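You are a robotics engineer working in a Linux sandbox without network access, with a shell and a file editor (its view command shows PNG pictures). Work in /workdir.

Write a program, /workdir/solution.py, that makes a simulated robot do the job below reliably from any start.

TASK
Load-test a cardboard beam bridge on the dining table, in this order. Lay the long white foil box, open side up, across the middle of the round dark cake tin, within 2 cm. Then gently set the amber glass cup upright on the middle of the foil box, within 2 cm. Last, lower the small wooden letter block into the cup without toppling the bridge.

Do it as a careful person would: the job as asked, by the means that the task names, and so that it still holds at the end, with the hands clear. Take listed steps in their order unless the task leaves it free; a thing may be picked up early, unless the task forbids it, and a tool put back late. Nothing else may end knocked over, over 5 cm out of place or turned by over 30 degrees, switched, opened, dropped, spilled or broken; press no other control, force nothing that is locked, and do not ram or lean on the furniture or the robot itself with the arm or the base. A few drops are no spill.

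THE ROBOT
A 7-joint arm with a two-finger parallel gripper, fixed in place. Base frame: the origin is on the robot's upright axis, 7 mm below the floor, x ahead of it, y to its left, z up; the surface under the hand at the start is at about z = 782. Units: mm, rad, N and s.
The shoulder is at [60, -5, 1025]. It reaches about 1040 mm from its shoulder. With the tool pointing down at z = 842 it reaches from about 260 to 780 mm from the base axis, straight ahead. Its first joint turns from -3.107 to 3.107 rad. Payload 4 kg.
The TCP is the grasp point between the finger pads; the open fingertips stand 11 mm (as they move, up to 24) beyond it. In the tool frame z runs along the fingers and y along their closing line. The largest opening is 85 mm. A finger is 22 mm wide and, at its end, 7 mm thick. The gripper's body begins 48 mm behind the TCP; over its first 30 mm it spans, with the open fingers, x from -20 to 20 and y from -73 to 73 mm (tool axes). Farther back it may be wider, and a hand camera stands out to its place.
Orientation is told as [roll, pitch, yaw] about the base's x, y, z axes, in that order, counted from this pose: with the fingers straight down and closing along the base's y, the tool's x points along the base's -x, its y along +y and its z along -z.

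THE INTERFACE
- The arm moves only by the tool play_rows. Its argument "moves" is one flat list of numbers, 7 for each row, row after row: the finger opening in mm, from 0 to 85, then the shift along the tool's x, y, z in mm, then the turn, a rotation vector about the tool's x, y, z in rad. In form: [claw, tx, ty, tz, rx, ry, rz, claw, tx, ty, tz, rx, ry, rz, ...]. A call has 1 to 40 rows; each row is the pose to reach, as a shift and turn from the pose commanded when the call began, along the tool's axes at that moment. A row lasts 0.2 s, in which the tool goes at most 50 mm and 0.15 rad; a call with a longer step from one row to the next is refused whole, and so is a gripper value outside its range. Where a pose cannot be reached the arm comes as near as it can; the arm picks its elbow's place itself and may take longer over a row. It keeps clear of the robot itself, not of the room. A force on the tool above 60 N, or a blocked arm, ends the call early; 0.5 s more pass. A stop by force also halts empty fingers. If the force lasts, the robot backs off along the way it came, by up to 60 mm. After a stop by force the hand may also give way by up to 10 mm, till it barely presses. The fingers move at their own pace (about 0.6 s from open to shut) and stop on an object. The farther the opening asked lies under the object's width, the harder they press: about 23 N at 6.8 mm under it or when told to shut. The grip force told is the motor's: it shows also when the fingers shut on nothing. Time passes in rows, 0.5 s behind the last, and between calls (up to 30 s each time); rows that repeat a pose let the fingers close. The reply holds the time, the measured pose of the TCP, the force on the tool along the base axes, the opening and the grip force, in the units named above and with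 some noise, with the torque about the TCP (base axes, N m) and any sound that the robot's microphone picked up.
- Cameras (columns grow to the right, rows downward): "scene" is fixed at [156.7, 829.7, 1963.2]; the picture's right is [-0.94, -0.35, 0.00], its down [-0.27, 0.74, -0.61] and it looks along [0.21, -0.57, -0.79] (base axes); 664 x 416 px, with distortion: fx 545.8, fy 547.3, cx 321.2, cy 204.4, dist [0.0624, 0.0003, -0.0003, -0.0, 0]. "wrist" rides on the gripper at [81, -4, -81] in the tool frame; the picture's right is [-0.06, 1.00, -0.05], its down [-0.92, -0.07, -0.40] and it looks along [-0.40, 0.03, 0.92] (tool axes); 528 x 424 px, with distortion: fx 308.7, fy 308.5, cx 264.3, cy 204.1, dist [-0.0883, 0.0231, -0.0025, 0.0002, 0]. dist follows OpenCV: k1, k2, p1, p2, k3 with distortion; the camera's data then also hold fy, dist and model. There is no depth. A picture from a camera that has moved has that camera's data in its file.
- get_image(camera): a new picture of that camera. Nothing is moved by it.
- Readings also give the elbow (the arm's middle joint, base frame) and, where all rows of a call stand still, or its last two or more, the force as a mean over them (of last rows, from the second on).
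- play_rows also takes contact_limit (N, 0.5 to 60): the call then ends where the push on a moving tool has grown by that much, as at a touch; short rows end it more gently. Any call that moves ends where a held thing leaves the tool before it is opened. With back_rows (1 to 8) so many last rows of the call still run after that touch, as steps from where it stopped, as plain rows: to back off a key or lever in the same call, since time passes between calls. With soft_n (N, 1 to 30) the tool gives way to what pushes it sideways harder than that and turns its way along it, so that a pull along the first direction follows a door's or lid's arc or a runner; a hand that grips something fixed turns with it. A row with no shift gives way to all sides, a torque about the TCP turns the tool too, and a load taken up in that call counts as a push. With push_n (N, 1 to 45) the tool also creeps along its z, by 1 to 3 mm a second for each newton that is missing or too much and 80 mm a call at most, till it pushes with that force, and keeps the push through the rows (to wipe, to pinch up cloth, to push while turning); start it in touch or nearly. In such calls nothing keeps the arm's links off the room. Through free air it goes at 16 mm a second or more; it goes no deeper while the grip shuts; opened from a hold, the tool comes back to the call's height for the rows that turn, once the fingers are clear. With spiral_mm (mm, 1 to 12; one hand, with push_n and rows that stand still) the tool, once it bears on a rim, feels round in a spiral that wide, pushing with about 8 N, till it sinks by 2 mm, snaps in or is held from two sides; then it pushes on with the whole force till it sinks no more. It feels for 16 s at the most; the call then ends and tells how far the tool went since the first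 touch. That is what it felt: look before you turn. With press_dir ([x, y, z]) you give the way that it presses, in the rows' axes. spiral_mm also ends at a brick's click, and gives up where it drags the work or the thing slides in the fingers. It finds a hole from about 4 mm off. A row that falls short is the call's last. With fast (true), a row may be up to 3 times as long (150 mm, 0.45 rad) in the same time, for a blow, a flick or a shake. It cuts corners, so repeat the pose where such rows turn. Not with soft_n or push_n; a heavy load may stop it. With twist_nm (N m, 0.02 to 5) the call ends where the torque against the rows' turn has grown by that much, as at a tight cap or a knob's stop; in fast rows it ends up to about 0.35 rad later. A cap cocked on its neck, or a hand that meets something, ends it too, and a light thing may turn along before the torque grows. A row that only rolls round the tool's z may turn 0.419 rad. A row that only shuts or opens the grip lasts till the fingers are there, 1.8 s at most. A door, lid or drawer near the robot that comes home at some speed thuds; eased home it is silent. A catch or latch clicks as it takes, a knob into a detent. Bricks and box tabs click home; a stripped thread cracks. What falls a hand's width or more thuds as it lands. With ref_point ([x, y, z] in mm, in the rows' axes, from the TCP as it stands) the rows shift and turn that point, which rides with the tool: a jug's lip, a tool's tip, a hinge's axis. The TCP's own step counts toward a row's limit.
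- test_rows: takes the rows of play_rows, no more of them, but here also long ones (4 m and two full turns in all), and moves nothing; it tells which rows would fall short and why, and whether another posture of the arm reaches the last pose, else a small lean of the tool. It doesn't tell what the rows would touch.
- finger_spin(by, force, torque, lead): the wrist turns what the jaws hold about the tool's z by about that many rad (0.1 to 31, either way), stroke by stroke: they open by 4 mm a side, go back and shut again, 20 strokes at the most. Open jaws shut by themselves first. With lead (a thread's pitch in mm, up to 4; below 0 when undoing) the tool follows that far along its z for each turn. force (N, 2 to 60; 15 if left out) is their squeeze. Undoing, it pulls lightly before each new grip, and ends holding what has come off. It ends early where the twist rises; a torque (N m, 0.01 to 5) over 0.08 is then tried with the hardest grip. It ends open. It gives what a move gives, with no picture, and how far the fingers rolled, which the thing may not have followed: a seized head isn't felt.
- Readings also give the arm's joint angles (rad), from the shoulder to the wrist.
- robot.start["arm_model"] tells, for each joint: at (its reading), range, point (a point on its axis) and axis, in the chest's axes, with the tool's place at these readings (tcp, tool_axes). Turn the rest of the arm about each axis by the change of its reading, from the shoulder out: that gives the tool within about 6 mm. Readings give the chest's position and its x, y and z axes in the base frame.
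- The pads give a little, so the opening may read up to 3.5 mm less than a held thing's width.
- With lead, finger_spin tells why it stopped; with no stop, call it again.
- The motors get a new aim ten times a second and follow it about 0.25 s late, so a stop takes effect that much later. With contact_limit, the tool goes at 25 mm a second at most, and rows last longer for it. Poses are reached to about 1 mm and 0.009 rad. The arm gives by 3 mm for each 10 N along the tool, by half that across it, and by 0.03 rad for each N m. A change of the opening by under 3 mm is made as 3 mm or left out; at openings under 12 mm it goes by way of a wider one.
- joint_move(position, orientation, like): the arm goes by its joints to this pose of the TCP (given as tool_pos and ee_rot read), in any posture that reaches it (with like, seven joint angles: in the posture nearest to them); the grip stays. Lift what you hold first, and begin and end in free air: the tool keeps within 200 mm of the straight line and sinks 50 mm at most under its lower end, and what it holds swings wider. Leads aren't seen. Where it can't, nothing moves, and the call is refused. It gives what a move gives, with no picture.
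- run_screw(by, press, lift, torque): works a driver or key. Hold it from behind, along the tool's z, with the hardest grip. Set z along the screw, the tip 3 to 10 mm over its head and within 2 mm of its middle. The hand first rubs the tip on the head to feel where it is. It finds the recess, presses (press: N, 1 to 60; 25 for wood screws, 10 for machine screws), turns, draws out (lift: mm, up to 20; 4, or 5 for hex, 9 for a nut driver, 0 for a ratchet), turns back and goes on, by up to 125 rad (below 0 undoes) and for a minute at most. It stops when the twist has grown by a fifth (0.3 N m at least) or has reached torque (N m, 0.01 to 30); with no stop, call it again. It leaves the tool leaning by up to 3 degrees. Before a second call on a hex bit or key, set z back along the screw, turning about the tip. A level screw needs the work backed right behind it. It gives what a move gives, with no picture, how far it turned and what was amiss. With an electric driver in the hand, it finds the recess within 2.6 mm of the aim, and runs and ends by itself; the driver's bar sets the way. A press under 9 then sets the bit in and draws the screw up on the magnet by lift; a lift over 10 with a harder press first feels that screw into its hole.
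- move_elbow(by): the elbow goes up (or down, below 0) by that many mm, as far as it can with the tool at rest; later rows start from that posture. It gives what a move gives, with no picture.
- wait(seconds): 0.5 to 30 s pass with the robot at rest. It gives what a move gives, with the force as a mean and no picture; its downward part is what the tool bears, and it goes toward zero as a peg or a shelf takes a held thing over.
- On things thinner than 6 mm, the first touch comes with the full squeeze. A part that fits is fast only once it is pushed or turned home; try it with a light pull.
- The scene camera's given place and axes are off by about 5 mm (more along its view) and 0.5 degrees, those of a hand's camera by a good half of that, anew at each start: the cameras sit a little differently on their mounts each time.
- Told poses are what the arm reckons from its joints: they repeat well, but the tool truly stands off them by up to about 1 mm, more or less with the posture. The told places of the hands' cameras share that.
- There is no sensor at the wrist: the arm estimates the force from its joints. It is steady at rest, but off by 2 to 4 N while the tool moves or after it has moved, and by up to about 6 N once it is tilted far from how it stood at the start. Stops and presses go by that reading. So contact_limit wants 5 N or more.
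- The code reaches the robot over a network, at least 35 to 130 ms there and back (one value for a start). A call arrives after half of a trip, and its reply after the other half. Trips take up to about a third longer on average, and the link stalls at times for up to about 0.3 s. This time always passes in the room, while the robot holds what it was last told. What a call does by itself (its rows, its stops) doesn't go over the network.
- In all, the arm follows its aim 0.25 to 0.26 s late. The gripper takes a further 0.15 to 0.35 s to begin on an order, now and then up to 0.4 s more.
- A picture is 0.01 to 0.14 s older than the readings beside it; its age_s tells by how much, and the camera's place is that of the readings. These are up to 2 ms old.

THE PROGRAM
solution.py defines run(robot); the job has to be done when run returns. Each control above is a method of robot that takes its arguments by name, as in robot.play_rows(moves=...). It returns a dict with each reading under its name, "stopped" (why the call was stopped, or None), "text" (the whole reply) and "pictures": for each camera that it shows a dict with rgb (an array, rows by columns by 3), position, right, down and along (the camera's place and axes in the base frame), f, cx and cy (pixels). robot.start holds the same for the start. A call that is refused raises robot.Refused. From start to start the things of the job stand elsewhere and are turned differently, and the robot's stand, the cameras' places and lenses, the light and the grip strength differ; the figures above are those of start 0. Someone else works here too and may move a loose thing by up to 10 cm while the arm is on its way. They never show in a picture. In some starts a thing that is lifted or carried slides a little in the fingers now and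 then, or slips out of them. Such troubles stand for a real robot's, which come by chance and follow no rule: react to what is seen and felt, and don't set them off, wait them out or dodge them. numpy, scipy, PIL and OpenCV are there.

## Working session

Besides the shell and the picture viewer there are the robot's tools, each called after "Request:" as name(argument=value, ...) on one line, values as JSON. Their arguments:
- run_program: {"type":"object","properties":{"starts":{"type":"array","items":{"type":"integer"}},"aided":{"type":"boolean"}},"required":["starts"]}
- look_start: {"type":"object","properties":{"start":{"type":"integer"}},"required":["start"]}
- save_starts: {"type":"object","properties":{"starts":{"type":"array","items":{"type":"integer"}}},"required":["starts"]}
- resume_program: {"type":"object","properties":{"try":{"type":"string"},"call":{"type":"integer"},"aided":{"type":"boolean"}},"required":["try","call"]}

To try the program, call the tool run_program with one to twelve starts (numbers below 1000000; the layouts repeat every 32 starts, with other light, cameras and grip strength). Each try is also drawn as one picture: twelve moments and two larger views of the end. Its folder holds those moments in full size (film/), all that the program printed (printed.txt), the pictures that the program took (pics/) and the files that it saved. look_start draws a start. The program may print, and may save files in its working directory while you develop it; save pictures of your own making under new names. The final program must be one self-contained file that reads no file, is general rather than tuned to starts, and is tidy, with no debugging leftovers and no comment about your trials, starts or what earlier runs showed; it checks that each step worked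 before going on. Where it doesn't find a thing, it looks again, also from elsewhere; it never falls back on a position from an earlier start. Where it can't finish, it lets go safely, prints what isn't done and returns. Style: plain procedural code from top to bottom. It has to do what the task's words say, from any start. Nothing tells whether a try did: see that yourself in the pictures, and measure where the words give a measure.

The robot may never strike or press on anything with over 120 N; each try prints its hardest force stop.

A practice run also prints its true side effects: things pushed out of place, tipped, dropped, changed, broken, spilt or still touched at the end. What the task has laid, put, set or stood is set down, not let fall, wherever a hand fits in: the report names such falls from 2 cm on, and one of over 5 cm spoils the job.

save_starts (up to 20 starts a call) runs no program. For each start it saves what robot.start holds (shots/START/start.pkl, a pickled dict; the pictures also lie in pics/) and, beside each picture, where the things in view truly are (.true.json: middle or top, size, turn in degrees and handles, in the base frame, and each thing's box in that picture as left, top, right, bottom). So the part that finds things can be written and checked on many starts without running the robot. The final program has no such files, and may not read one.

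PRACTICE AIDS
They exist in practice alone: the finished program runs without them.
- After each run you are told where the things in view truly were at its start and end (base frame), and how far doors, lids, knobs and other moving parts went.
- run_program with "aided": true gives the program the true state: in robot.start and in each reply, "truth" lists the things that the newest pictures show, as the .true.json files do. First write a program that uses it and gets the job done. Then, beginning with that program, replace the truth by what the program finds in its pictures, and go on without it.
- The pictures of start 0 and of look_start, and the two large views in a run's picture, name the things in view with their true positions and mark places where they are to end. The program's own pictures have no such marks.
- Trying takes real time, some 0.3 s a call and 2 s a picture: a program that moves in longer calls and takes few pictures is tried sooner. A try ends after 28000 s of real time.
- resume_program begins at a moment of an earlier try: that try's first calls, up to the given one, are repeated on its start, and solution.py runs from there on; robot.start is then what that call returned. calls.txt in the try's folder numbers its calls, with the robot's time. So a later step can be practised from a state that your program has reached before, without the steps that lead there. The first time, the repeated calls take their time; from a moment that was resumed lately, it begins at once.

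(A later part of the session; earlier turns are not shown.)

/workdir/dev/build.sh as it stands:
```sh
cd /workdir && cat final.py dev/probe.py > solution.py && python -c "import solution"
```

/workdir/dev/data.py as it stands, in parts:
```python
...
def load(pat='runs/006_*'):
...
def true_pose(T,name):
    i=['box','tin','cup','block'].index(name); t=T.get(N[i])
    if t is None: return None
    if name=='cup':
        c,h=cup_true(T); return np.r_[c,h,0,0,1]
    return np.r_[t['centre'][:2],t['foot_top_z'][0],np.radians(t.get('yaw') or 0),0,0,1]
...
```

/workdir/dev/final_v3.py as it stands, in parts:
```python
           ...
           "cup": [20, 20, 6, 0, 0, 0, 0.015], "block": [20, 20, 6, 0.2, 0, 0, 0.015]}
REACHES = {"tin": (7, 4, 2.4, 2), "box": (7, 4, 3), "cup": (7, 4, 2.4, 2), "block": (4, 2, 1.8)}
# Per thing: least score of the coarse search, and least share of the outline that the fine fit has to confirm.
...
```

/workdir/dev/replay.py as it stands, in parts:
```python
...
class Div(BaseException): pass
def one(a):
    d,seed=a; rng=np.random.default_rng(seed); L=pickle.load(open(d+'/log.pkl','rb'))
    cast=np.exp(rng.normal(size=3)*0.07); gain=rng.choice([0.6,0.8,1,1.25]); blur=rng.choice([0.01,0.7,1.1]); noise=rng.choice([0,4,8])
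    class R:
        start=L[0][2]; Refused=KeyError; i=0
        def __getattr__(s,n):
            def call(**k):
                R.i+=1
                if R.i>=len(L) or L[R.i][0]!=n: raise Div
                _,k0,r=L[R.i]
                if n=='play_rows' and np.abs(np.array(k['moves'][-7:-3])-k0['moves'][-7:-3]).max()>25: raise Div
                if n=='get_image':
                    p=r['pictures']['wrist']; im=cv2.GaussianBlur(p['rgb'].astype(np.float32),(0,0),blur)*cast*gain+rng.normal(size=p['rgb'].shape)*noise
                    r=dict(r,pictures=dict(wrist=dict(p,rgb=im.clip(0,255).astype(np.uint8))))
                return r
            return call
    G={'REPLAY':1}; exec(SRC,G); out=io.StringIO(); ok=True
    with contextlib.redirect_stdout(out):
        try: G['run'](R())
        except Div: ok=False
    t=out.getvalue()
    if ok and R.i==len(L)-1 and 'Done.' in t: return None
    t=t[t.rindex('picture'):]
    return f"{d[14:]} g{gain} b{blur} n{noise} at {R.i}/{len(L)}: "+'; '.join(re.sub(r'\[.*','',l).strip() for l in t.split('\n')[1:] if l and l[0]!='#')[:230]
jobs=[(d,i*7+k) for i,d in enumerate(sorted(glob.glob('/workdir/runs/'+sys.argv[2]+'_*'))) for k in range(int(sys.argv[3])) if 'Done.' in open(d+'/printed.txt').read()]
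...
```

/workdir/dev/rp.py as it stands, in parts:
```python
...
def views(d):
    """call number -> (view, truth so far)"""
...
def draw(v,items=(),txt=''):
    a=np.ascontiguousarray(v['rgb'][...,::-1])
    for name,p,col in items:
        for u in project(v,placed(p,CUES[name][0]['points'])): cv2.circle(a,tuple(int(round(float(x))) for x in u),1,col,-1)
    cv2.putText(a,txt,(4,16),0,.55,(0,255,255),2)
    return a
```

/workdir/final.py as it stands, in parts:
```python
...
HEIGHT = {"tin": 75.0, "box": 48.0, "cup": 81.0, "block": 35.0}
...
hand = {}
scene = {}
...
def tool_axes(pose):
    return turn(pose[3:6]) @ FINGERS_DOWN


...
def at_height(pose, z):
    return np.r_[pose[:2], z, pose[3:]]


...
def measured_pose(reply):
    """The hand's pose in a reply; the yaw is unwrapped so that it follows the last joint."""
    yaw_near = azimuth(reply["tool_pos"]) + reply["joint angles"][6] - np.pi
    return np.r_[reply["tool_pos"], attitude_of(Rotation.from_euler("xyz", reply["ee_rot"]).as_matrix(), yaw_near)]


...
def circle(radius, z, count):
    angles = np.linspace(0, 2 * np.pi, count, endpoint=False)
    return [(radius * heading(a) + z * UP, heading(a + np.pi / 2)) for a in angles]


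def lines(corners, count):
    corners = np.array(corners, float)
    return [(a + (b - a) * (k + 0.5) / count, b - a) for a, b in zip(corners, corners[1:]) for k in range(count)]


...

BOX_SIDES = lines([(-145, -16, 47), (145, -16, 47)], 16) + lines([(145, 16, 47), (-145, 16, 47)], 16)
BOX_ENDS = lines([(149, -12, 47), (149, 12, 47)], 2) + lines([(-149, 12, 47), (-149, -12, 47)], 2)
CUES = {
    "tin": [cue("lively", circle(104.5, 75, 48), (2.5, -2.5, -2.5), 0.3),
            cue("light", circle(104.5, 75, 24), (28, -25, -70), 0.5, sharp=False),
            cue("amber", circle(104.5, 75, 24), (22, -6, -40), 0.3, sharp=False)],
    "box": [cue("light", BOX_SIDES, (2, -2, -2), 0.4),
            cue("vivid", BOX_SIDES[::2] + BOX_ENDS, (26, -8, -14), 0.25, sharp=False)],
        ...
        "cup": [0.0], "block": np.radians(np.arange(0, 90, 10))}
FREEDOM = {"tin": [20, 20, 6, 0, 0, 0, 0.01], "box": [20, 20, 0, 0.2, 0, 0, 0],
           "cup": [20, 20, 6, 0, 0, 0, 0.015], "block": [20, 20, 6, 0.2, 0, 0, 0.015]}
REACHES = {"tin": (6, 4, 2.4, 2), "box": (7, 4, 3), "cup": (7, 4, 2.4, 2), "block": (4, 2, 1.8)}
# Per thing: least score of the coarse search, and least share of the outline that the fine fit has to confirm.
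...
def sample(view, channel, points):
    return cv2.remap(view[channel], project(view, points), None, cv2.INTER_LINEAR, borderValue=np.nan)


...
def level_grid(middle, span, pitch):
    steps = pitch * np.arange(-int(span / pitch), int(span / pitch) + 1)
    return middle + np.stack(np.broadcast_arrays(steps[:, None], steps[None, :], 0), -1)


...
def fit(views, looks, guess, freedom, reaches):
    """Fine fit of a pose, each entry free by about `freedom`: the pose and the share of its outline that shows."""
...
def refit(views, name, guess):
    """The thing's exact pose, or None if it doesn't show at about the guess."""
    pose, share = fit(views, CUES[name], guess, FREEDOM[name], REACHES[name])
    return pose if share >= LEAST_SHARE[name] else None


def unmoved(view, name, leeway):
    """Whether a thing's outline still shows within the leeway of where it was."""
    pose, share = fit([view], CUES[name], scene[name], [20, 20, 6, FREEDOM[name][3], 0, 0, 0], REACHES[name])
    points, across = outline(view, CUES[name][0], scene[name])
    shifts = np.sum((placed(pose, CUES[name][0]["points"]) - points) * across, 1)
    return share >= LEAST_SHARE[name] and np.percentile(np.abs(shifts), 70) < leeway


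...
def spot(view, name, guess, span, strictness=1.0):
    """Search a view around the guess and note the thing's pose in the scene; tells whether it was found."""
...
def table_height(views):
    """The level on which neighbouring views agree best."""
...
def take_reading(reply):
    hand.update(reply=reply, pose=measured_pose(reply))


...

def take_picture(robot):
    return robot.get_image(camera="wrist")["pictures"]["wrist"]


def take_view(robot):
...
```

Request:
run_program(starts=[192], aided=true)

```text
start 192: the program ran to its end; ended at 280 s after 139 calls; force stops 0; side effects: none; picture: runs/023_start192/film.png
truly, at the start (base frame, mm): kitchen foil box middle [477.0, -51.0, 811.0], turned -106.0 degrees; cake tin middle [548.0, 326.0, 819.0], turned 20.0 degrees; ribbed glass cup middle [605.0, -151.0, 828.0], turned -110.0 degrees; letter block middle [602.0, 49.0, 805.0], turned 159.0 degrees; wooden place mat middle [546.0, -40.0, 785.0], turned -92.0 degrees
truly, at the end (base frame, mm): kitchen foil box middle [477.0, -51.0, 811.0], turned -106.0 degrees; cake tin middle [548.0, 326.0, 819.0], turned 20.0 degrees; ribbed glass cup middle [605.0, -151.0, 828.0], turned -110.0 degrees; letter block middle [602.0, 49.0, 805.0], turned 159.0 degrees; wooden place mat middle [546.0, -40.0, 785.0], turned -92.0 degrees; preserve jar middle [453.0, -362.0, 842.0], turned -161.0 degrees; table runner middle [845.0, -15.0, 779.0], its own corners [[690.0, 421.0, 722.0], [648.0, -435.0, 737.0], [997.0, -448.0, 728.0], [1039.0, 405.0, 730.0]], 91% lying open; patterned vase middle [879.0, -32.0, 903.0], turned -72.0 degrees
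```

```bash
cd /workdir && sed -n '1,62p' runs/023_start192/printed.txt | cut -c1-150; cat > dev/t24.py <<'E'
import sys; sys.path[:0]=['/workdir','/workdir/dev']
import numpy as np, cv2, final as F, rp, glob, re
d='/workdir/runs/023_start192'; V=rp.views(d); ims=[]
print(F.hand['mount_error'], F.table_height([V[k][0] for k in list(V)[:3]]))
for c in list(V)[:9]:
    v,T=V[c]
    try: box=rp.true_pose(T,'box'); it=[('box',box,(0,255,0))]
    except Exception: it=[]
    ims.append(rp.draw(v,it,str(c)))
cv2.imwrite('/workdir/dev/o.png',np.vstack([np.hstack(ims[i:i+3]) for i in (0,3,6)]))
E
python dev/t24.py
```

```text
#1 play 1.2 [419.9, -0.2, 1199.9] [-0.002, 0.002, 0.0] F [-1.7, 0.8, 0.3] g 85.2 0.1 j7 -2.529 
#2 join 7.7 [419.6, -0.1, 1200.0] [-0.002, 0.002, 1.571] F [-1.0, 0.4, -0.6] g 85.2 0.1 j7 -1.567 
#3 play 9.8 [501.1, -99.2, 1179.7] [0.002, 0.0, 1.571] F [-1.5, 0.2, -0.2] g 85.2 0.0 j7 -1.321 
#4 picture box:[477.0, -51.0, 811.0] -106.0 0 tin:[548.0, 326.0, 819.0] 20.0 0 cup:[605.0, -151.0, 828.0] -110.0 0 block:[602.0, 49.0, 805.0] 159.0 0
#5 play 12.0 [499.9, 48.4, 1179.6] [0.002, 0.0, 1.571] F [-0.7, -0.1, 0.2] g 85.2 0.0 j7 -1.669 
#6 picture box:[477.0, -51.0, 811.0] -106.0 0 tin:[548.0, 326.0, 819.0] 20.0 0 cup:[605.0, -151.0, 828.0] -110.0 0 block:[602.0, 49.0, 805.0] 159.0 0
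#7 play 13.5 [499.2, 201.2, 1181.1] [0.0, 0.003, 1.571] F [-1.2, -0.3, 0.8] g 85.2 0.0 j7 -2.002 
#8 picture box:[477.0, -51.0, 811.0] -106.0 0 tin:[548.0, 326.0, 819.0] 20.0 0 cup:[605.0, -151.0, 828.0] -110.0 0 block:[602.0, 49.0, 805.0] 159.0 0
    fit other 1 share 0.78 [ 499.    -97.47 1179.14   -4.71   -0.      0.      1.  ] shift [-2.1   1.73 -0.56]
    sweep tin span 400 score 1.51 [551.1  280.8  776.     0.52]
    sweep tin span 400 score 1.88 [547.4  328.4  776.     0.59]
    sweep tin span 400 score 2.20 [549.2  328.7  776.     0.59]
#9 play 18.6 [572.2, 325.6, 1173.5] [-0.004, 0.163, -2.552] F [-0.2, -0.9, -0.1] g 85.2 0.1 j7 -0.044 
#10 picture box:[477.0, -51.0, 811.0] -106.0 0 tin:[548.0, 326.0, 819.0] 20.0 0 cup:[605.0, -151.0, 828.0] -110.0 0 block:[602.0, 49.0, 805.0] 159.0 0
    sweep tin span 160 score 2.13 [546.7  321.2  776.     0.58]
    fit tin 1 share 0.38 [548.11 320.72 770.99   0.58   0.     0.     0.99] shift [ 1.41 -0.48 -5.01]
#11 play 24.0 [500.5, -100.1, 1179.6] [0.0, 0.004, 1.573] F [-0.3, 0.3, 0.5] g 85.2 0.1 j7 -1.304 
#12 picture box:[477.0, -51.0, 811.0] -106.0 0 tin:[548.0, 326.0, 819.0] 20.0 0 cup:[605.0, -151.0, 828.0] -110.0 0 block:[602.0, 49.0, 805.0] 159.0 0
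    sweep tin span 400 score 1.51 [545.5  272.4  776.     0.51]
#13 play 28.6 [578.9, 274.9, 1174.2] [-0.002, 0.126, -2.632] F [-0.1, 0.1, 0.3] g 85.2 0.0 j7 -0.045 
#14 picture box:[477.0, -51.0, 811.0] -106.0 0 tin:[548.0, 326.0, 819.0] 20.0 0 cup:[605.0, -151.0, 828.0] -110.0 0 block:[602.0, 49.0, 805.0] 159.0 0
    sweep tin span 160 score 2.15 [550.5  327.4  776.     0.59]
    fit tin 1 share 0.98 [551.15 325.67 780.87   0.59   0.     0.     1.01] shift [ 0.65 -1.73  4.87]
#15 play 29.9 [568.3, 319.8, 1177.9] [0.0, 0.18, -2.555] F [-0.3, 0.0, -0.9] g 85.2 0.1 j7 -0.045 
#16 picture box:[477.0, -51.0, 811.0] -106.0 0 tin:[548.0, 326.0, 819.0] 20.0 0 cup:[605.0, -151.0, 828.0] -110.0 0 block:[602.0, 49.0, 805.0] 159.0 0
    sweep tin span 160 score 2.09 [551.15 323.17 776.     0.58]
    fit tin 1 share 0.85 [550.35 326.33 780.9    0.58   0.     0.     1.01] shift [-0.79  3.16  4.9 ]
    sweep box span 60 score 0.67 [590.35 276.33 856.36   0.03]
    fit box 1 share 0.09 [590.37 273.76 856.36   0.     0.     0.     1.  ] shift [ 0.02 -2.57  0.  ]
    sweep box span 400 score 1.90 [476.1  -49.2  776.     1.28]
    sweep box span 400 score 1.11 [477.4  -46.6  776.     1.28]
    sweep box span 400 score 0.78 [704.2  241.2  776.     3.06]
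    sweep box span 400 score 0.82 [627.2 245.6 776.    0.1]
    sweep box span 400 score 0.78 [403.9  144.9  776.     1.52]
    sweep box span 400 score 0.81 [628.3  247.3  776.     0.05]
#17 play 41.7 [451.0, -91.8, 1082.7] [0.003, 0.0, 1.29] F [-1.0, 1.4, 0.8] g 85.2 0.0 j7 -1.581 
#18 picture box:[477.0, -51.0, 811.0] -106.0 0 tin:[548.0, 326.0, 819.0] 20.0 0 cup:[605.0, -151.0, 828.0] -110.0 0 block:[602.0, 49.0, 805.0] 159.0 0
    sweep box span 160 score 1.72 [481.1  -39.2  776.     1.28]
    fit box 1 share 0.88 [480.91 -39.15 776.     1.29   0.     0.     1.  ] shift [-0.19  0.05  0.  ]
    sweep cup span 60 score 0.10 [ 537.61 -108.18  824.      0.28]
    PICK box
#19 play 44.1 [478.8, -51.3, 887.2] [0.003, 0.002, 1.283] F [-0.6, 0.4, 0.8] g 85.2 0.0 j7 -1.658 
#20 picture box:[477.0, -51.0, 811.0] -106.0 0 tin:[548.0, 326.0, 819.0] 20.0 0 cup:[605.0, -151.0, 828.0] -110.0 0 block:[602.0, 49.0, 805.0] 159.0 0
    fit box 1 share 0.92 [477.74 -50.72 791.85   1.3    0.     0.     1.  ] shift [ 0.13 -0.04 15.85]
    fit box 2 share 0.15 [476.84 -50.47 776.     1.29   0.     0.     1.  ] shift [-0.77  0.22  0.  ]
Setback: the box has moved.
#21 play 45.8 [478.0, -51.5, 947.8] [0.0, 0.002, 1.288] F [0.1, -0.2, 0.0] g 85.2 0.1 j7 -1.679 
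#22 play 47.5 [477.3, -50.9, 1178.4] [-0.002, 0.002, 1.288] F [-1.7, 0.5, -0.5] g 85.2 0.0 j7 -1.693 
#23 play 52.5 [568.6, 319.8, 1178.4] [-0.007, 0.18, -2.562] F [-1.8, -0.2, -0.1] g 85.2 0.1 j7 -0.052 
#24 picture box:[477.0, -51.0, 811.0] -106.0 0 tin:[548.0, 326.0, 819.0] 20.0 0 cup:[605.0, -151.0, 828.0] -110.0 0 block:[602.0, 49.0, 805.0] 159.0 0
    sweep tin span 160 score 2.11 [547.85 321.33 776.     0.58]
    fit tin 1 share 0.44 [550.6  321.7  771.43   0.58   0.     0.     0.99] shift [ 2.75  0.37 -4.57]
#25 play 57.0 [500.0, -100.7, 1181.0] [-0.002, 0.005, 1.567] F [-0.8, 0.3, 0.4] g 85.2 0.0 j7 -1.314 
#26 picture box:[477.0, -51.0, 811.0] -106.0 0 tin:[548.0, 326.0, 819.0] 20.0 0 cup:[605.0, -151.0, 828.0] -110.0 0 block:[602.0, 49.0, 805.0] 159.0 0
    sweep tin span 400 score 1.50 [545.   271.8  776.     0.51]
#27 play 61.5 [577.3, 274.6, 1172.3] [-0.002, 0.119, -2.629] F [-1.2, -0.5, 1.2] g 85.2 0.0 j7 -0.051 
#28 picture box:[477.0, -51.0, 811.0] -106.0 0 tin:[548.0, 326.0, 819.0] 20.0 0 cup:[605.0, -151.0, 828.0] -110.0 0 block:[602.0, 49.0, 805.0] 159.0 0
    sweep tin span 160 score 2.17 [550.   326.8  776.     0.59]
    fit tin 1 share 0.98 [550.78 325.5  780.68   0.59   0.     0.     1.01] shift [ 0.78 -1.3   4.68]
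#29 play 62.8 [567.8, 319.4, 1178.5] [0.005, 0.18, -2.552] F [-0.1, 0.5, 0.1] g 85.2 0.1 j7 -0.052 
#30 picture box:[477.0, -51.0, 811.0] -106.0 0 tin:[548.0, 326.0, 819.0] 20.0 0 cup:[605.0, -151.0, 828.0] -110.0 0 block:[602.0, 49.0, 805.0] 159.0 0
    sweep tin span 160 score 2.09 [550.78 325.5  776.     0.59]
[ 1.73 -2.09 -0.56] 776.0
```

View /workdir/dev/o.png

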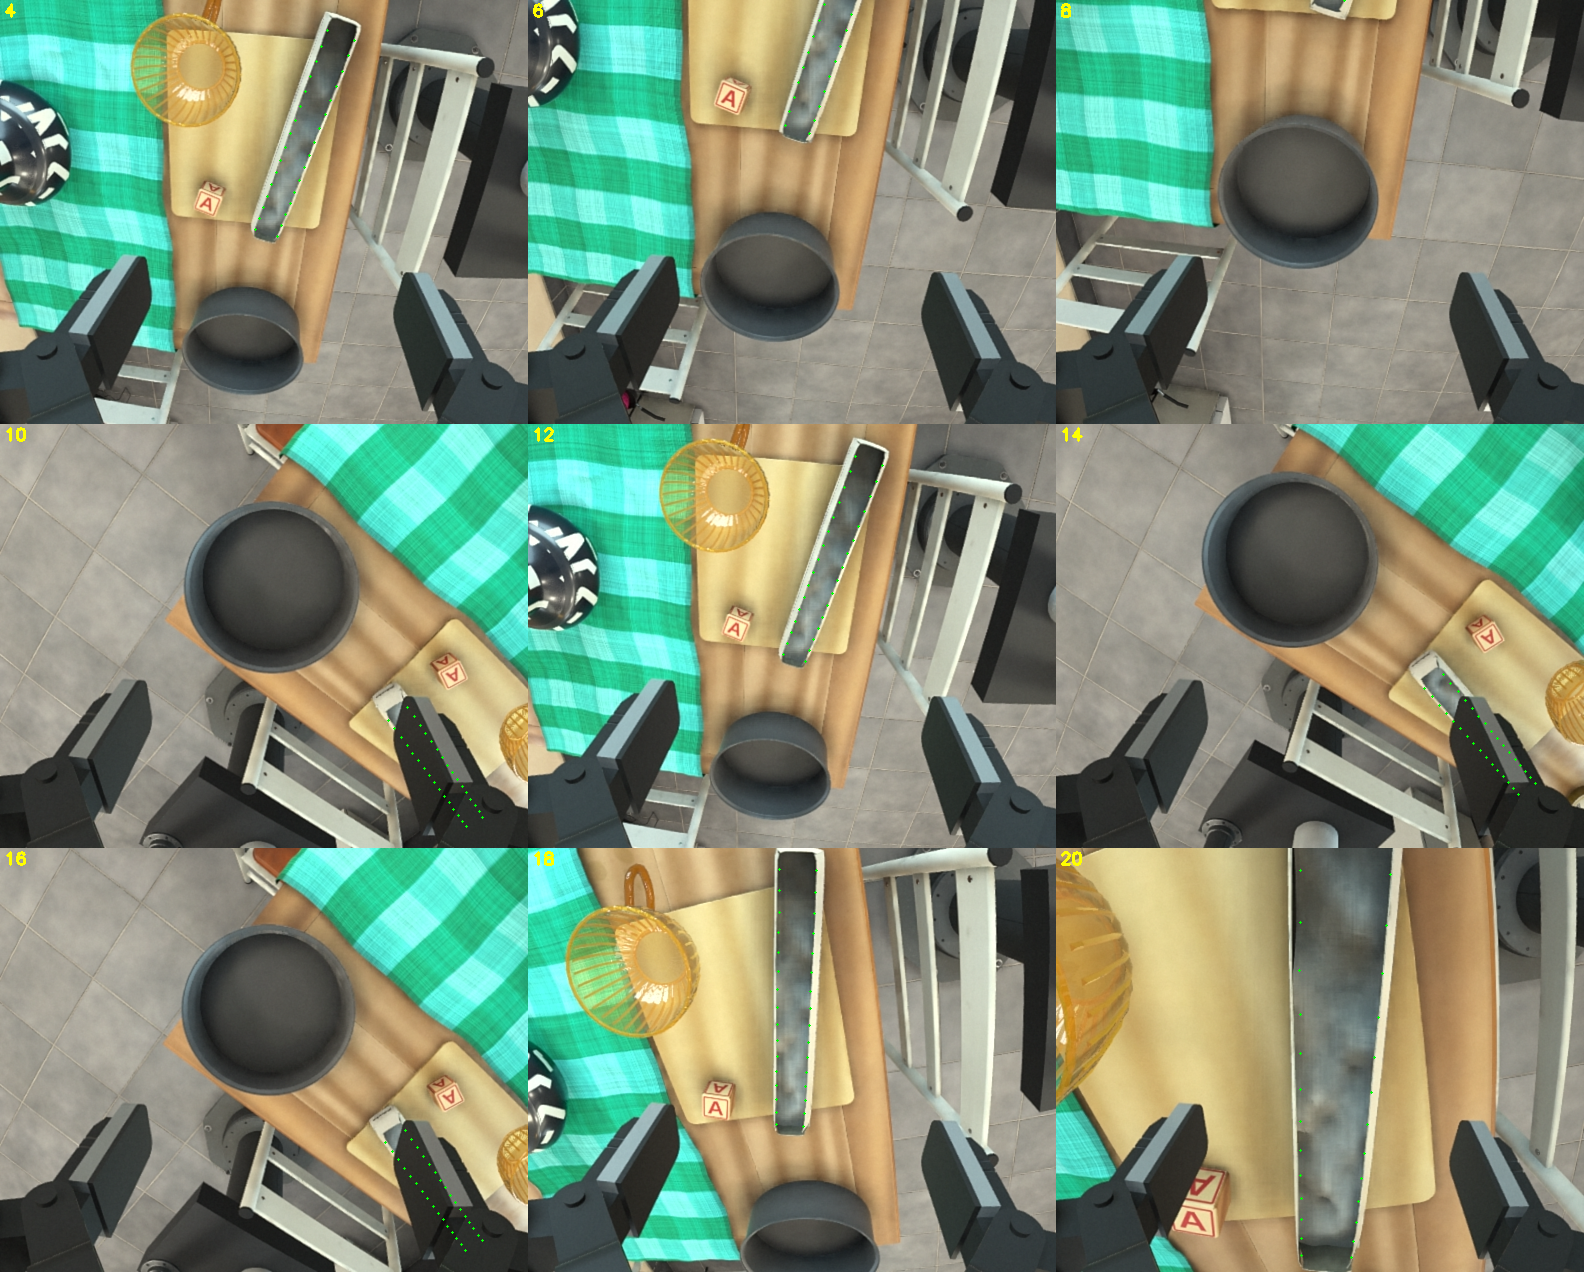

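```bash
cd /workdir && cat > dev/t25.py <<'E'
import sys; sys.path[:0]=['/workdir','/workdir/dev']
import numpy as np, cv2, final as F, rp, glob, re, pickle
from multiprocessing import Pool
cv2.setNumThreads(1)
def one(d):
    V=rp.views(d); t=open(d+'/printed.txt').read(); ks=list(V)
    table=F.table_height([V[k][0] for k in ks[:3]])
    m=re.search(r'PICK box\n.*\n#(\d+) picture',t)
    if not m: return None
    c=int(m[1]); i=ks.index(c); (v1,T),(v2,_),(v3,_)=V[ks[i-1]],V[c],V[ks[i+1]]
    box=rp.true_pose(T,'box'); tin=rp.true_pose(T,'tin')
    o=[table-tin[2],table-box[2]]
    ct=int(re.findall(r'#(\d+) picture.*\n\s+sweep tin span 160',t)[0])
    q,_=F.fit([V[ct][0]],F.CUES['tin'],tin,[20,20,20,0,0,0,0],(4,3,2.4,2)); o.append(q[2]-tin[2])
    for vs in ([v1],[v2],[v3],[v1,v2]):
        p,s=F.fit(vs,F.CUES['box'],box,[20,20,20,.2,0,0,0],(7,4,3)); o+=[p[2]-box[2],s]
    o+=list(F.hand['mount_error'])
    return d[14:],o
ds={d.split('start')[1]:d for d in sorted(glob.glob('/workdir/runs/01[059]_*')+glob.glob('/workdir/runs/02[013]_*')) if glob.glob(d+'/log.pkl')}
with Pool(2) as P: R=[r for r in P.map(one,list(ds.values()),1) if r]
print('name table-tin table-box tinfit | first share hover share grasp share both share | mount')
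for n,o in R[::2]+R[-1:]: print(n,np.array(o))
E=np.array([o for n,o in R]); print(E.mean(0),E.std(0),E.min(0),E.max(0),sep='\n'); print(np.corrcoef(E[:,[0,2,5,9]].T))
E
python dev/t25.py
```

```text
name table-tin table-box tinfit | first share hover share grasp share both share | mount
010_start25 [ 5.    0.    2.26 10.49  1.    5.61  0.97  2.12  1.    6.43  0.97 -0.49 -2.23 -2.2 ]
020_start29 [ 4.   -1.    2.8  13.33  0.97  5.75  0.93  7.17  0.76  6.69  0.93 -0.17 -2.04 -2.49]
015_start32 [ 4.   -1.    2.62 12.08  0.97  5.04  1.    5.96  0.93  6.09  0.96  1.03 -1.54  1.06]
015_start34 [ 4.   -1.    1.86  7.46  0.97  5.72  1.    7.18  0.92  6.26  0.97 -1.87 -3.84  4.9 ]
010_start46 [ 2.   -3.    2.05 14.83  0.94  5.06  0.96  5.63  0.91  6.3   0.96  3.16 -3.84 -1.35]
015_start53 [ 5.   -1.    4.29 12.01  0.91  6.07  1.    7.43  0.91  6.81  0.94 -0.87  0.14 -2.43]
015_start16 [ 5.    0.    1.58 11.15  0.97  4.9   0.97  4.89  1.    6.33  0.97 -1.11 -0.58  1.68]
015_start22 [ 5.    1.    3.21 14.7   1.    7.79  1.   10.19  0.7   9.01  1.    2.32 -2.6  -1.94]
015_start27 [ 4.   -1.    2.05 13.93  0.97  6.04  1.    1.97  0.86  7.44  0.97  2.19 -3.1  -4.02]
019_start101 [ 4.   -1.    2.21 14.04  1.    5.21  0.89  2.46  1.    6.87  0.89 -1.57 -0.97  0.24]
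019_start103 [ 2.   -3.    3.13 15.32  0.94  5.54  1.    4.5   0.94  6.55  0.97 -0.33  0.35  2.54]
020_start105 [-1.   -6.    0.84 11.32  1.    8.21  0.93  4.12  1.    8.79  0.93  0.36  0.98 -3.21]
020_start107 [ 4.   -2.    2.52 10.26  0.97  6.56  0.83  2.88  1.    8.01  0.87 -0.55 -2.68  0.66]
019_start109 [ 3.   -2.    1.3  12.99  0.97  6.24  0.96  7.71  0.83  6.93  0.96  0.59 -1.11 -2.4 ]
019_start14 [ 4.   -1.    1.29 14.03  0.97  5.75  0.85  2.56  0.86  7.29  0.88  0.14 -1.93 -2.79]
020_start112 [ 1.   -4.    4.89 17.61  0.97  6.78  1.    7.3   0.7   7.96  1.    0.19 -3.93  0.16]
020_start114 [ 2.   -3.    1.34  9.84  0.94  4.21  1.    6.09  0.86  4.93  0.96 -4.22 -2.74  2.55]
020_start116 [ 5.    0.    3.57 18.17  0.97  5.19  1.    6.37  1.    7.18  1.   -3.49 -0.4   5.4 ]
021_start118 [ 3.   -1.    1.1  14.18  0.94  5.69  1.    4.04  1.    6.97  1.   -2.64  0.53 -0.69]
021_start120 [ 2.   -2.    1.68  9.28  1.    6.15  0.97  1.28  0.93  6.82  1.   -1.16 -3.08 -1.02]
021_start122 [ 4.   -2.    2.83 12.16  1.    6.23  0.93  1.19  1.    7.18  0.93 -0.57 -1.61  1.58]
021_start124 [ 3.   -3.    2.57 12.43  0.97  4.75  1.    8.59  0.91  6.57  0.97  4.64 -3.81 -4.24]
021_start126 [ 3.   -3.    1.78  3.63  1.    4.22  1.    6.29  0.87  4.44  1.    1.2  -4.12 -0.15]
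021_start128 [ 2.   -3.    2.55  9.65  0.94 10.11  0.92  4.22  0.93  9.21  0.85 -0.18  0.46 -1.55]
023_start192 [ -6.   -11.     2.08  11.51   0.97   5.08   0.92  -0.06   0.1    6.06   0.92   1.73  -2.09  -0.56]
023_start192 [ -6.   -11.     2.08  11.51   0.97   5.08   0.92  -0.06   0.1    6.06   0.92   1.73  -2.09  -0.56]
[ 3.06 -2.02  2.4  12.17  0.97  5.91  0.95  4.68  0.89  6.99  0.95 -0.19 -1.77 -0.4 ]
[2.13 2.11 1.02 2.79 0.02 1.19 0.06 2.43 0.15 1.13 0.04 2.01 1.42 2.83]
[ -6.   -11.     0.62   3.63   0.91   4.18   0.81  -0.22   0.1    4.44   0.85  -6.38  -4.19  -5.83]
[ 7.    2.    5.51 18.3   1.   10.11  1.   10.19  1.   10.36  1.    4.64  1.29  5.76]
[[ 1.    0.18 -0.12 -0.07]
 [ 0.18  1.    0.38  0.41]
 [-0.12  0.38  1.    0.9 ]
 [-0.07  0.41  0.9   1.  ]]
```

```bash
cd /workdir && cat > dev/t26.py <<'E'
import sys; sys.path[:0]=['/workdir','/workdir/dev']
import numpy as np, cv2, final as F, rp
ims=[]
for d in ['023_start192','021_start128','020_start105']:
    V=rp.views('/workdir/runs/'+d); ks=list(V); views=[V[k][0] for k in ks[:3]]; tin=rp.true_pose(V[ks[2]][1],'tin')
    lv=np.arange(-16,17,2)
    for ch in ('amber','light'):
        A=[]
        for z in tin[2]+lv:
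            grid=F.level_grid(np.array([620.,100.,z]),300,4)
            sl=[np.tanh(np.diff(F.sample(v,ch,grid),axis=1)/0.03) for v in views]
            A.append([np.nansum(a*b) for a,b in zip(sl,sl[1:])])
        print(d,ch); print(np.array(A).T.round())
    grid=F.level_grid(np.array([620.,100.,tin[2]+2]),300,1.2)
    im=np.dstack([np.nan_to_num(F.sample(v,'amber',grid)) for v in views]); ims.append((im*150+100).clip(0,255).astype(np.uint8))
print(lv)
cv2.imwrite('/workdir/dev/o.png',np.hstack(ims))
E
python dev/t26.py
```

```text
023_start192 amber
[[ 550.  616.  696.  778.  874.  947. 1012. 1077. 1102. 1081. 1016.  949.  860.  790.  729.  679.  665.]
 [ 618.  727.  813.  865.  878.  854.  786.  692.  606.  510.  429.  385.  345.  320.  322.  300.  298.]]
023_start192 light
[[1107. 1311. 1504. 1749. 1983. 2230. 2458. 2601. 2652. 2600. 2446. 2287. 2039. 1831. 1725. 1620. 1549.]
 [1617. 1860. 2102. 2266. 2284. 2219. 2039. 1803. 1595. 1389. 1223. 1134. 1083. 1025. 1020.  969.  928.]]
021_start128 amber
[[ 577.  632.  684.  778.  890. 1000. 1099. 1183. 1241. 1267. 1249. 1198. 1122. 1043.  961.  884.  824.]
 [ 381.  409.  459.  520.  606.  704.  807.  884.  936.  950.  911.  835.  739.  636.  545.  484.  429.]]
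021_start128 light
[[1130. 1272. 1457. 1649. 1886. 2179. 2417. 2639. 2794. 2860. 2806. 2714. 2526. 2335. 2148. 1921. 1778.]
 [ 775.  864.  976. 1172. 1425. 1689. 1960. 2196. 2351. 2403. 2303. 2101. 1852. 1597. 1361. 1199. 1090.]]
020_start105 amber
[[576. 651. 719. 790. 845. 894. 924. 917. 892. 845. 802. 769. 743. 704. 673. 664. 665.]
 [436. 464. 502. 550. 600. 658. 720. 762. 793. 805. 806. 787. 748. 703. 634. 576. 533.]]
020_start105 light
[[1495. 1694. 1884. 2083. 2225. 2340. 2431. 2461. 2394. 2296. 2160. 1994. 1838. 1727. 1605. 1507. 1456.]
 [ 925. 1034. 1166. 1296. 1454. 1648. 1812. 1996. 2150. 2205. 2199. 2135. 2017. 1886. 1729. 1562. 1398.]]
[-16 -14 -12 -10  -8  -6  -4  -2   0   2   4   6   8  10  12  14  16]
```

View /workdir/dev/o.png

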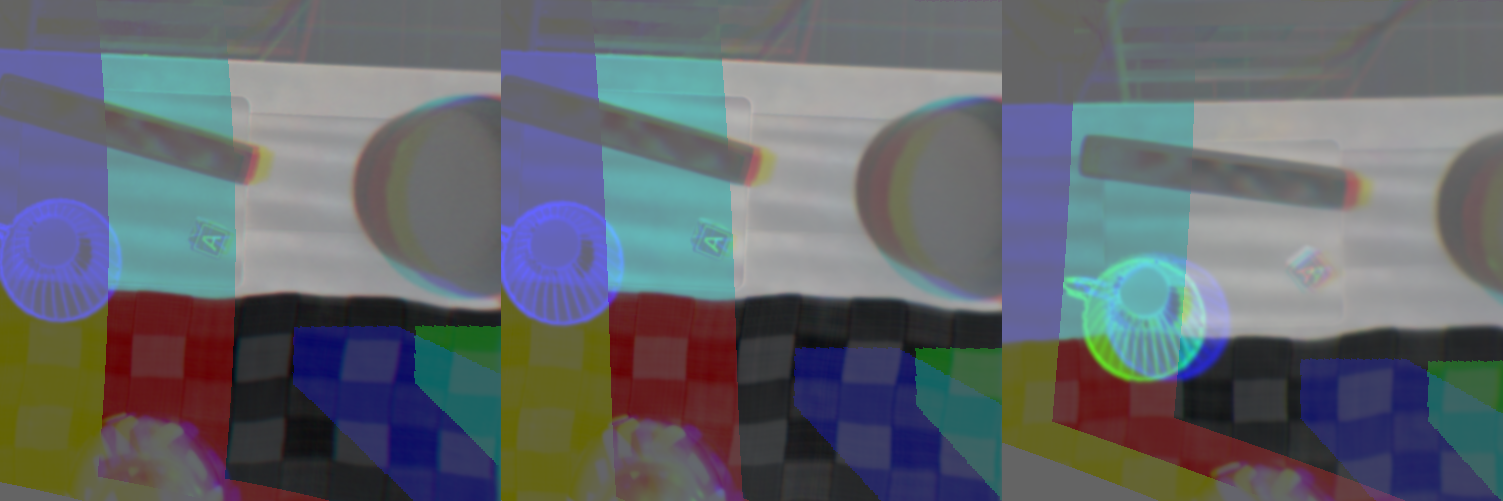

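```bash
cd /workdir && cat > dev/t27.py <<'E'
import sys; sys.path[:0]=['/workdir','/workdir/dev']
import numpy as np, cv2, final as F, rp, pickle, glob
for d in ['023_start192','021_start128','020_start105','020_start112']:
    L=pickle.load(open('/workdir/runs/'+d+'/log.pkl','rb')); s=L[0][2]; p0=F.measured_pose(s); cam=(s['pictures']['wrist']['position']-p0[:3])@F.tool_axes(p0)
    print(d); k=0
    for i,(n,kw,r) in enumerate(L):
        if 'tool_pos' in r and n!='get_image': last=r
        if n=='get_image':
            if k==0 and d[:3]=='023': print(r.keys(), r['pictures']['wrist'].keys(), r['text'][:300])
            p=F.measured_pose(last); w=r['pictures']['wrist']
            print('  ',i,w.get('age_s'),(w['position']-p[:3]-F.tool_axes(p)@cam).round(1), ((np.array(w['along'])@F.tool_axes(p))-(np.array(s['pictures']['wrist']['along'])@F.tool_axes(p0))).round(4)*1000); k+=1
            if k>8: break
E
python dev/t27.py
```

```text
023_start192
dict_keys(['stopped', 'text', 'taken', 'truth', 'pictures']) dict_keys(['position', 'right', 'down', 'along', 'f', 'cx', 'cy', 'fy', 'dist', 'model', 'age_s', 'rgb']) taken
   4 0.117 [-0.3 -0.3 -0.2] [-1.7 -0.1 -0.7]
   6 0.094 [-0.5 -0.1  0. ] [-1.6 -0.5 -0.6]
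   8 0.114 [0.5 0.3 0. ] [-2.3  1.2 -1. ]
   10 0.091 [ 0.3 -0.  -0.1] [-2.3 -1.2 -1.1]
   12 0.107 [-0.2 -0.2  0. ] [-3.  -0.4 -1.4]
   14 0.087 [ 0.4 -0.1  0. ] [-2.3 -0.8 -1.1]
   16 0.118 [ 0.1 -0.2 -0.1] [-1.9 -1.4 -0.9]
   18 0.092 [-0.2  0.2  0.2] [-0.5 -0.5 -0.2]
   20 0.112 [-0.1 -0.1 -0. ] [-1.7  0.4 -0.7]
021_start128
   4 0.041 [-0.2 -0.1 -0.4] [-0.8  0.5 -0.4]
   6 0.025 [-0.4  0.1 -0. ] [0.3 0.2 0.2]
   8 0.034 [-0.1  0.6 -0.3] [-1.4  2.1 -0.6]
   10 0.04 [ 0.1 -0.6 -0.2] [-2.5 -0.4 -1.4]
   12 0.044 [-0.2 -0.1  0. ] [0.2 0.3 0.2]
   14 0.04 [0.1 0.  0.2] [0.1 1.8 0.2]
   16 0.037 [-0.5  0.  -0.2] [ 0.   0.1 -0. ]
   22 0.05 [ 0.4 -0.2 -1. ] [-3.3 -0.8 -1.9]
   31 0.034 [ 0.2 -0.3 -0.2] [-3.7  0.5 -1.8]
020_start105
   4 0.112 [-0.1 -0.4 -0.1] [0.7 2.9 0.1]
   6 0.088 [ 0.5 -0.1 -0.2] [-1.2  3.9 -0.7]
   8 0.09 [ 0.1 -0.2  0.2] [-1.1  3.4 -0.6]
   10 0.111 [ 0.2 -0.  -0.1] [-3.3  1.6 -1.6]
   12 0.09 [0.6 0.2 0.3] [0.6 3.6 0. ]
   14 0.119 [-0.1  0.1  0.4] [-0.1  2.  -0.1]
   16 0.115 [-0.2 -0.1  0.2] [ 0.1  2.  -0.1]
   24 0.113 [-0.1 -0.1  0.6] [-2.3  1.6 -1.1]
   26 0.111 [0.1 0.1 0.5] [0.1 2.1 0.1]
020_start112
   4 0.031 [ 0.3 -0.1 -0.2] [0.3 1.2 0.1]
   6 0.031 [ 0.3 -0.3  0.1] [1.1 0.8 0.5]
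   8 0.044 [ 0.  -1.7 -0.1] [-1.9 -0.4 -0.8]
   10 0.026 [-0.2 -0.   0.1] [0.4 1.5 0.2]
   12 0.025 [ 0.1 -0.1 -0.1] [1.  1.9 0.5]
   14 0.021 [-0.3 -0.1  0.1] [0.9 0.3 0.4]
   16 0.047 [ 0.4 -0.   0.3] [ 0.7 -0.1  0.3]
   20 0.042 [-0.2  0.1  0.2] [1.7 0.2 0.7]
   27 0.022 [0.2 0.3 0.1] [1.5 0.8 0.7]
```

```bash
cd /workdir && python - <<'E'
s=open('final.py').read()
def rep(a,b,n=1):
    global s
    assert s.count(a)==n,(a,s.count(a))
    s=s.replace(a,b)
rep('lines([(-145, -16, 47), (145, -16, 47)], 16) + lines([(145, 16, 47), (-145, 16, 47)], 16)','lines([(-145, -16.6, 47), (145, -16.6, 47)], 16) + lines([(145, 16.6, 47), (-145, 16.6, 47)], 16)')
rep('circle(104.5,','circle(105,',3)
rep('"box": [20, 20, 0, 0.2, 0, 0, 0]','"box": [20, 20, 6, 0.2, 0, 0, 0]')
rep('REACHES = {"tin": (6, 4, 2.4, 2),','REACHES = {"tin": (7, 4, 2.4, 2),')
rep('''def take_picture(robot):
''','''def take_picture(robot):
    """A wrist picture, taken once the arm has settled."""
    take_reading(robot.wait(seconds=0.5))
''')
rep('''    pose, share = fit([view], CUES[name], scene[name], [20, 20, 6, FREEDOM[name][3], 0, 0, 0], REACHES[name])
''','''    pose, share = fit([view], CUES[name], scene[name], FREEDOM[name][:6] + [0], REACHES[name])
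''')
open('final.py','w').write(s)
r=open('dev/replay.py').read()
r=r.replace('''                R.i+=1
''','''                if n=='wait' and (R.i+1>=len(L) or L[R.i+1][0]!='wait'): return [x[2] for x in L[:R.i+1] if 'tool_pos' in x[2]][-1]
                R.i+=1
''').replace('''out=io.StringIO(); ok=True''','''out=io.StringIO(); ok=True
    import os; dz=float(os.environ.get('DZ',0))*(-1)**seed; th=G['table_height']; G['table_height']=lambda v: th(v)+dz''').replace('g{gain} b{blur}','dz{dz} g{gain} b{blur}').replace('Pool(6)','Pool(2)').replace(">25: raise",">35: raise")
open('dev/replay.py','w').write(r)
E
cat > dev/t28.py <<'E'
"""spot() from the logged close views, with a wrong table level"""
import sys; sys.path[:0]=['/workdir','/workdir/dev']
import numpy as np, cv2, final as F, rp, glob, re
from multiprocessing import Pool
cv2.setNumThreads(1)
NM=['tin','box','cup','block']; DZ=(-14,-8,0,8,14)
def one(d):
    V=rp.views(d); t=open(d+'/printed.txt').read(); ks=list(V); out=[]
    for j,name in enumerate(NM):
        if name=='tin': cs=[(int(re.findall(r'#(\d+) picture.*\n\s+sweep tin span 160',t)[0]),None)]
        else:
            m=re.findall(r'PICK %s\n.*\n#(\d+) picture'%name,t)
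            if not m: continue
            cs=[(ks[ks.index(int(m[-1]))-1],int(m[-1]))]
        for c,h in cs:
            v,T=V[c]; true=rp.true_pose(T,name)
            for dz in DZ:
                F.scene.clear(); ok=F.spot(v,name,F.at_height(true,true[2]+dz),60,1.0 if name=='box' else .5); p=F.scene.get(name)
                if ok and h: p=F.refit([v,V[h][0]],name,p) if F.unmoved(V[h][0],name,6) else None
                e=(p-true)[:3] if p is not None else [0,0,0]
                if p is not None: e[2]+=F.HEIGHT[name]*(p[6]-1)
                out.append((j,dz,ok,p is not None,np.hypot(*e[:2]),e[2]))
    return out
ds={d.split('start')[1]:d for d in sorted(glob.glob('/workdir/runs/01[059]_*')+glob.glob('/workdir/runs/02[013-9]_*')) if glob.glob(d+'/log.pkl')}
with Pool(2) as P: E=np.array(sum(P.map(one,list(ds.values()),1),[]))
for j,name in enumerate(NM):
    for dz in DZ:
        e=E[(E[:,0]==j)&(E[:,1]==dz)]; g=e[e[:,3]>0]
        print(name,dz,len(e),int(e[:,2].sum()),len(g),f'xy {g[:,4].mean():.1f} {g[:,4].max():.1f} z {g[:,5].min():.1f} {g[:,5].mean():.1f} {g[:,5].max():.1f}' if len(g) else '')
E
time python dev/t28.py
```

```text
tin -14 49 45 45 xy 3.4 10.0 z -22.0 -9.2 -1.2
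tin -8 49 48 48 xy 2.2 6.4 z -12.9 -3.2 -0.1
tin 0 49 49 49 xy 2.0 3.7 z -0.8 0.2 2.3
tin 8 49 49 49 xy 2.2 4.0 z 1.8 2.9 5.1
tin 14 49 48 48 xy 2.4 4.3 z 3.0 4.4 6.9
box -14 49 49 49 xy 1.6 3.9 z -1.1 0.9 4.2
box -8 49 49 49 xy 1.7 3.9 z -1.2 0.9 4.3
box 0 49 49 49 xy 1.7 4.0 z -1.1 0.9 4.2
box 8 49 49 49 xy 1.7 3.6 z -1.2 0.9 4.3
box 14 49 49 49 xy 1.7 3.4 z -1.1 0.9 4.4
cup -14 48 47 47 xy 1.1 2.3 z -2.6 0.0 2.4
cup -8 48 48 48 xy 1.2 2.4 z -2.6 0.1 2.4
cup 0 48 48 48 xy 1.2 2.4 z -2.6 0.1 2.4
cup 8 48 48 48 xy 1.2 2.4 z -2.6 0.1 2.5
cup 14 48 48 48 xy 1.2 2.4 z -2.6 0.2 2.5
block -14 48 48 48 xy 0.9 2.0 z -2.8 -0.8 2.2
block -8 48 48 48 xy 0.9 2.0 z -2.5 -0.6 2.3
block 0 48 48 48 xy 1.0 2.2 z -1.7 -0.1 2.7
block 8 48 48 48 xy 1.2 2.4 z -1.2 0.5 3.5
block 14 48 48 48 xy 1.3 2.5 z -1.2 0.6 3.6
real	0m39.566s
user	1m16.217s
sys	0m1.047s
```

```bash
cd /workdir && awk 'length>120' final.py; sh dev/build.sh
```

```text
(no output)
```

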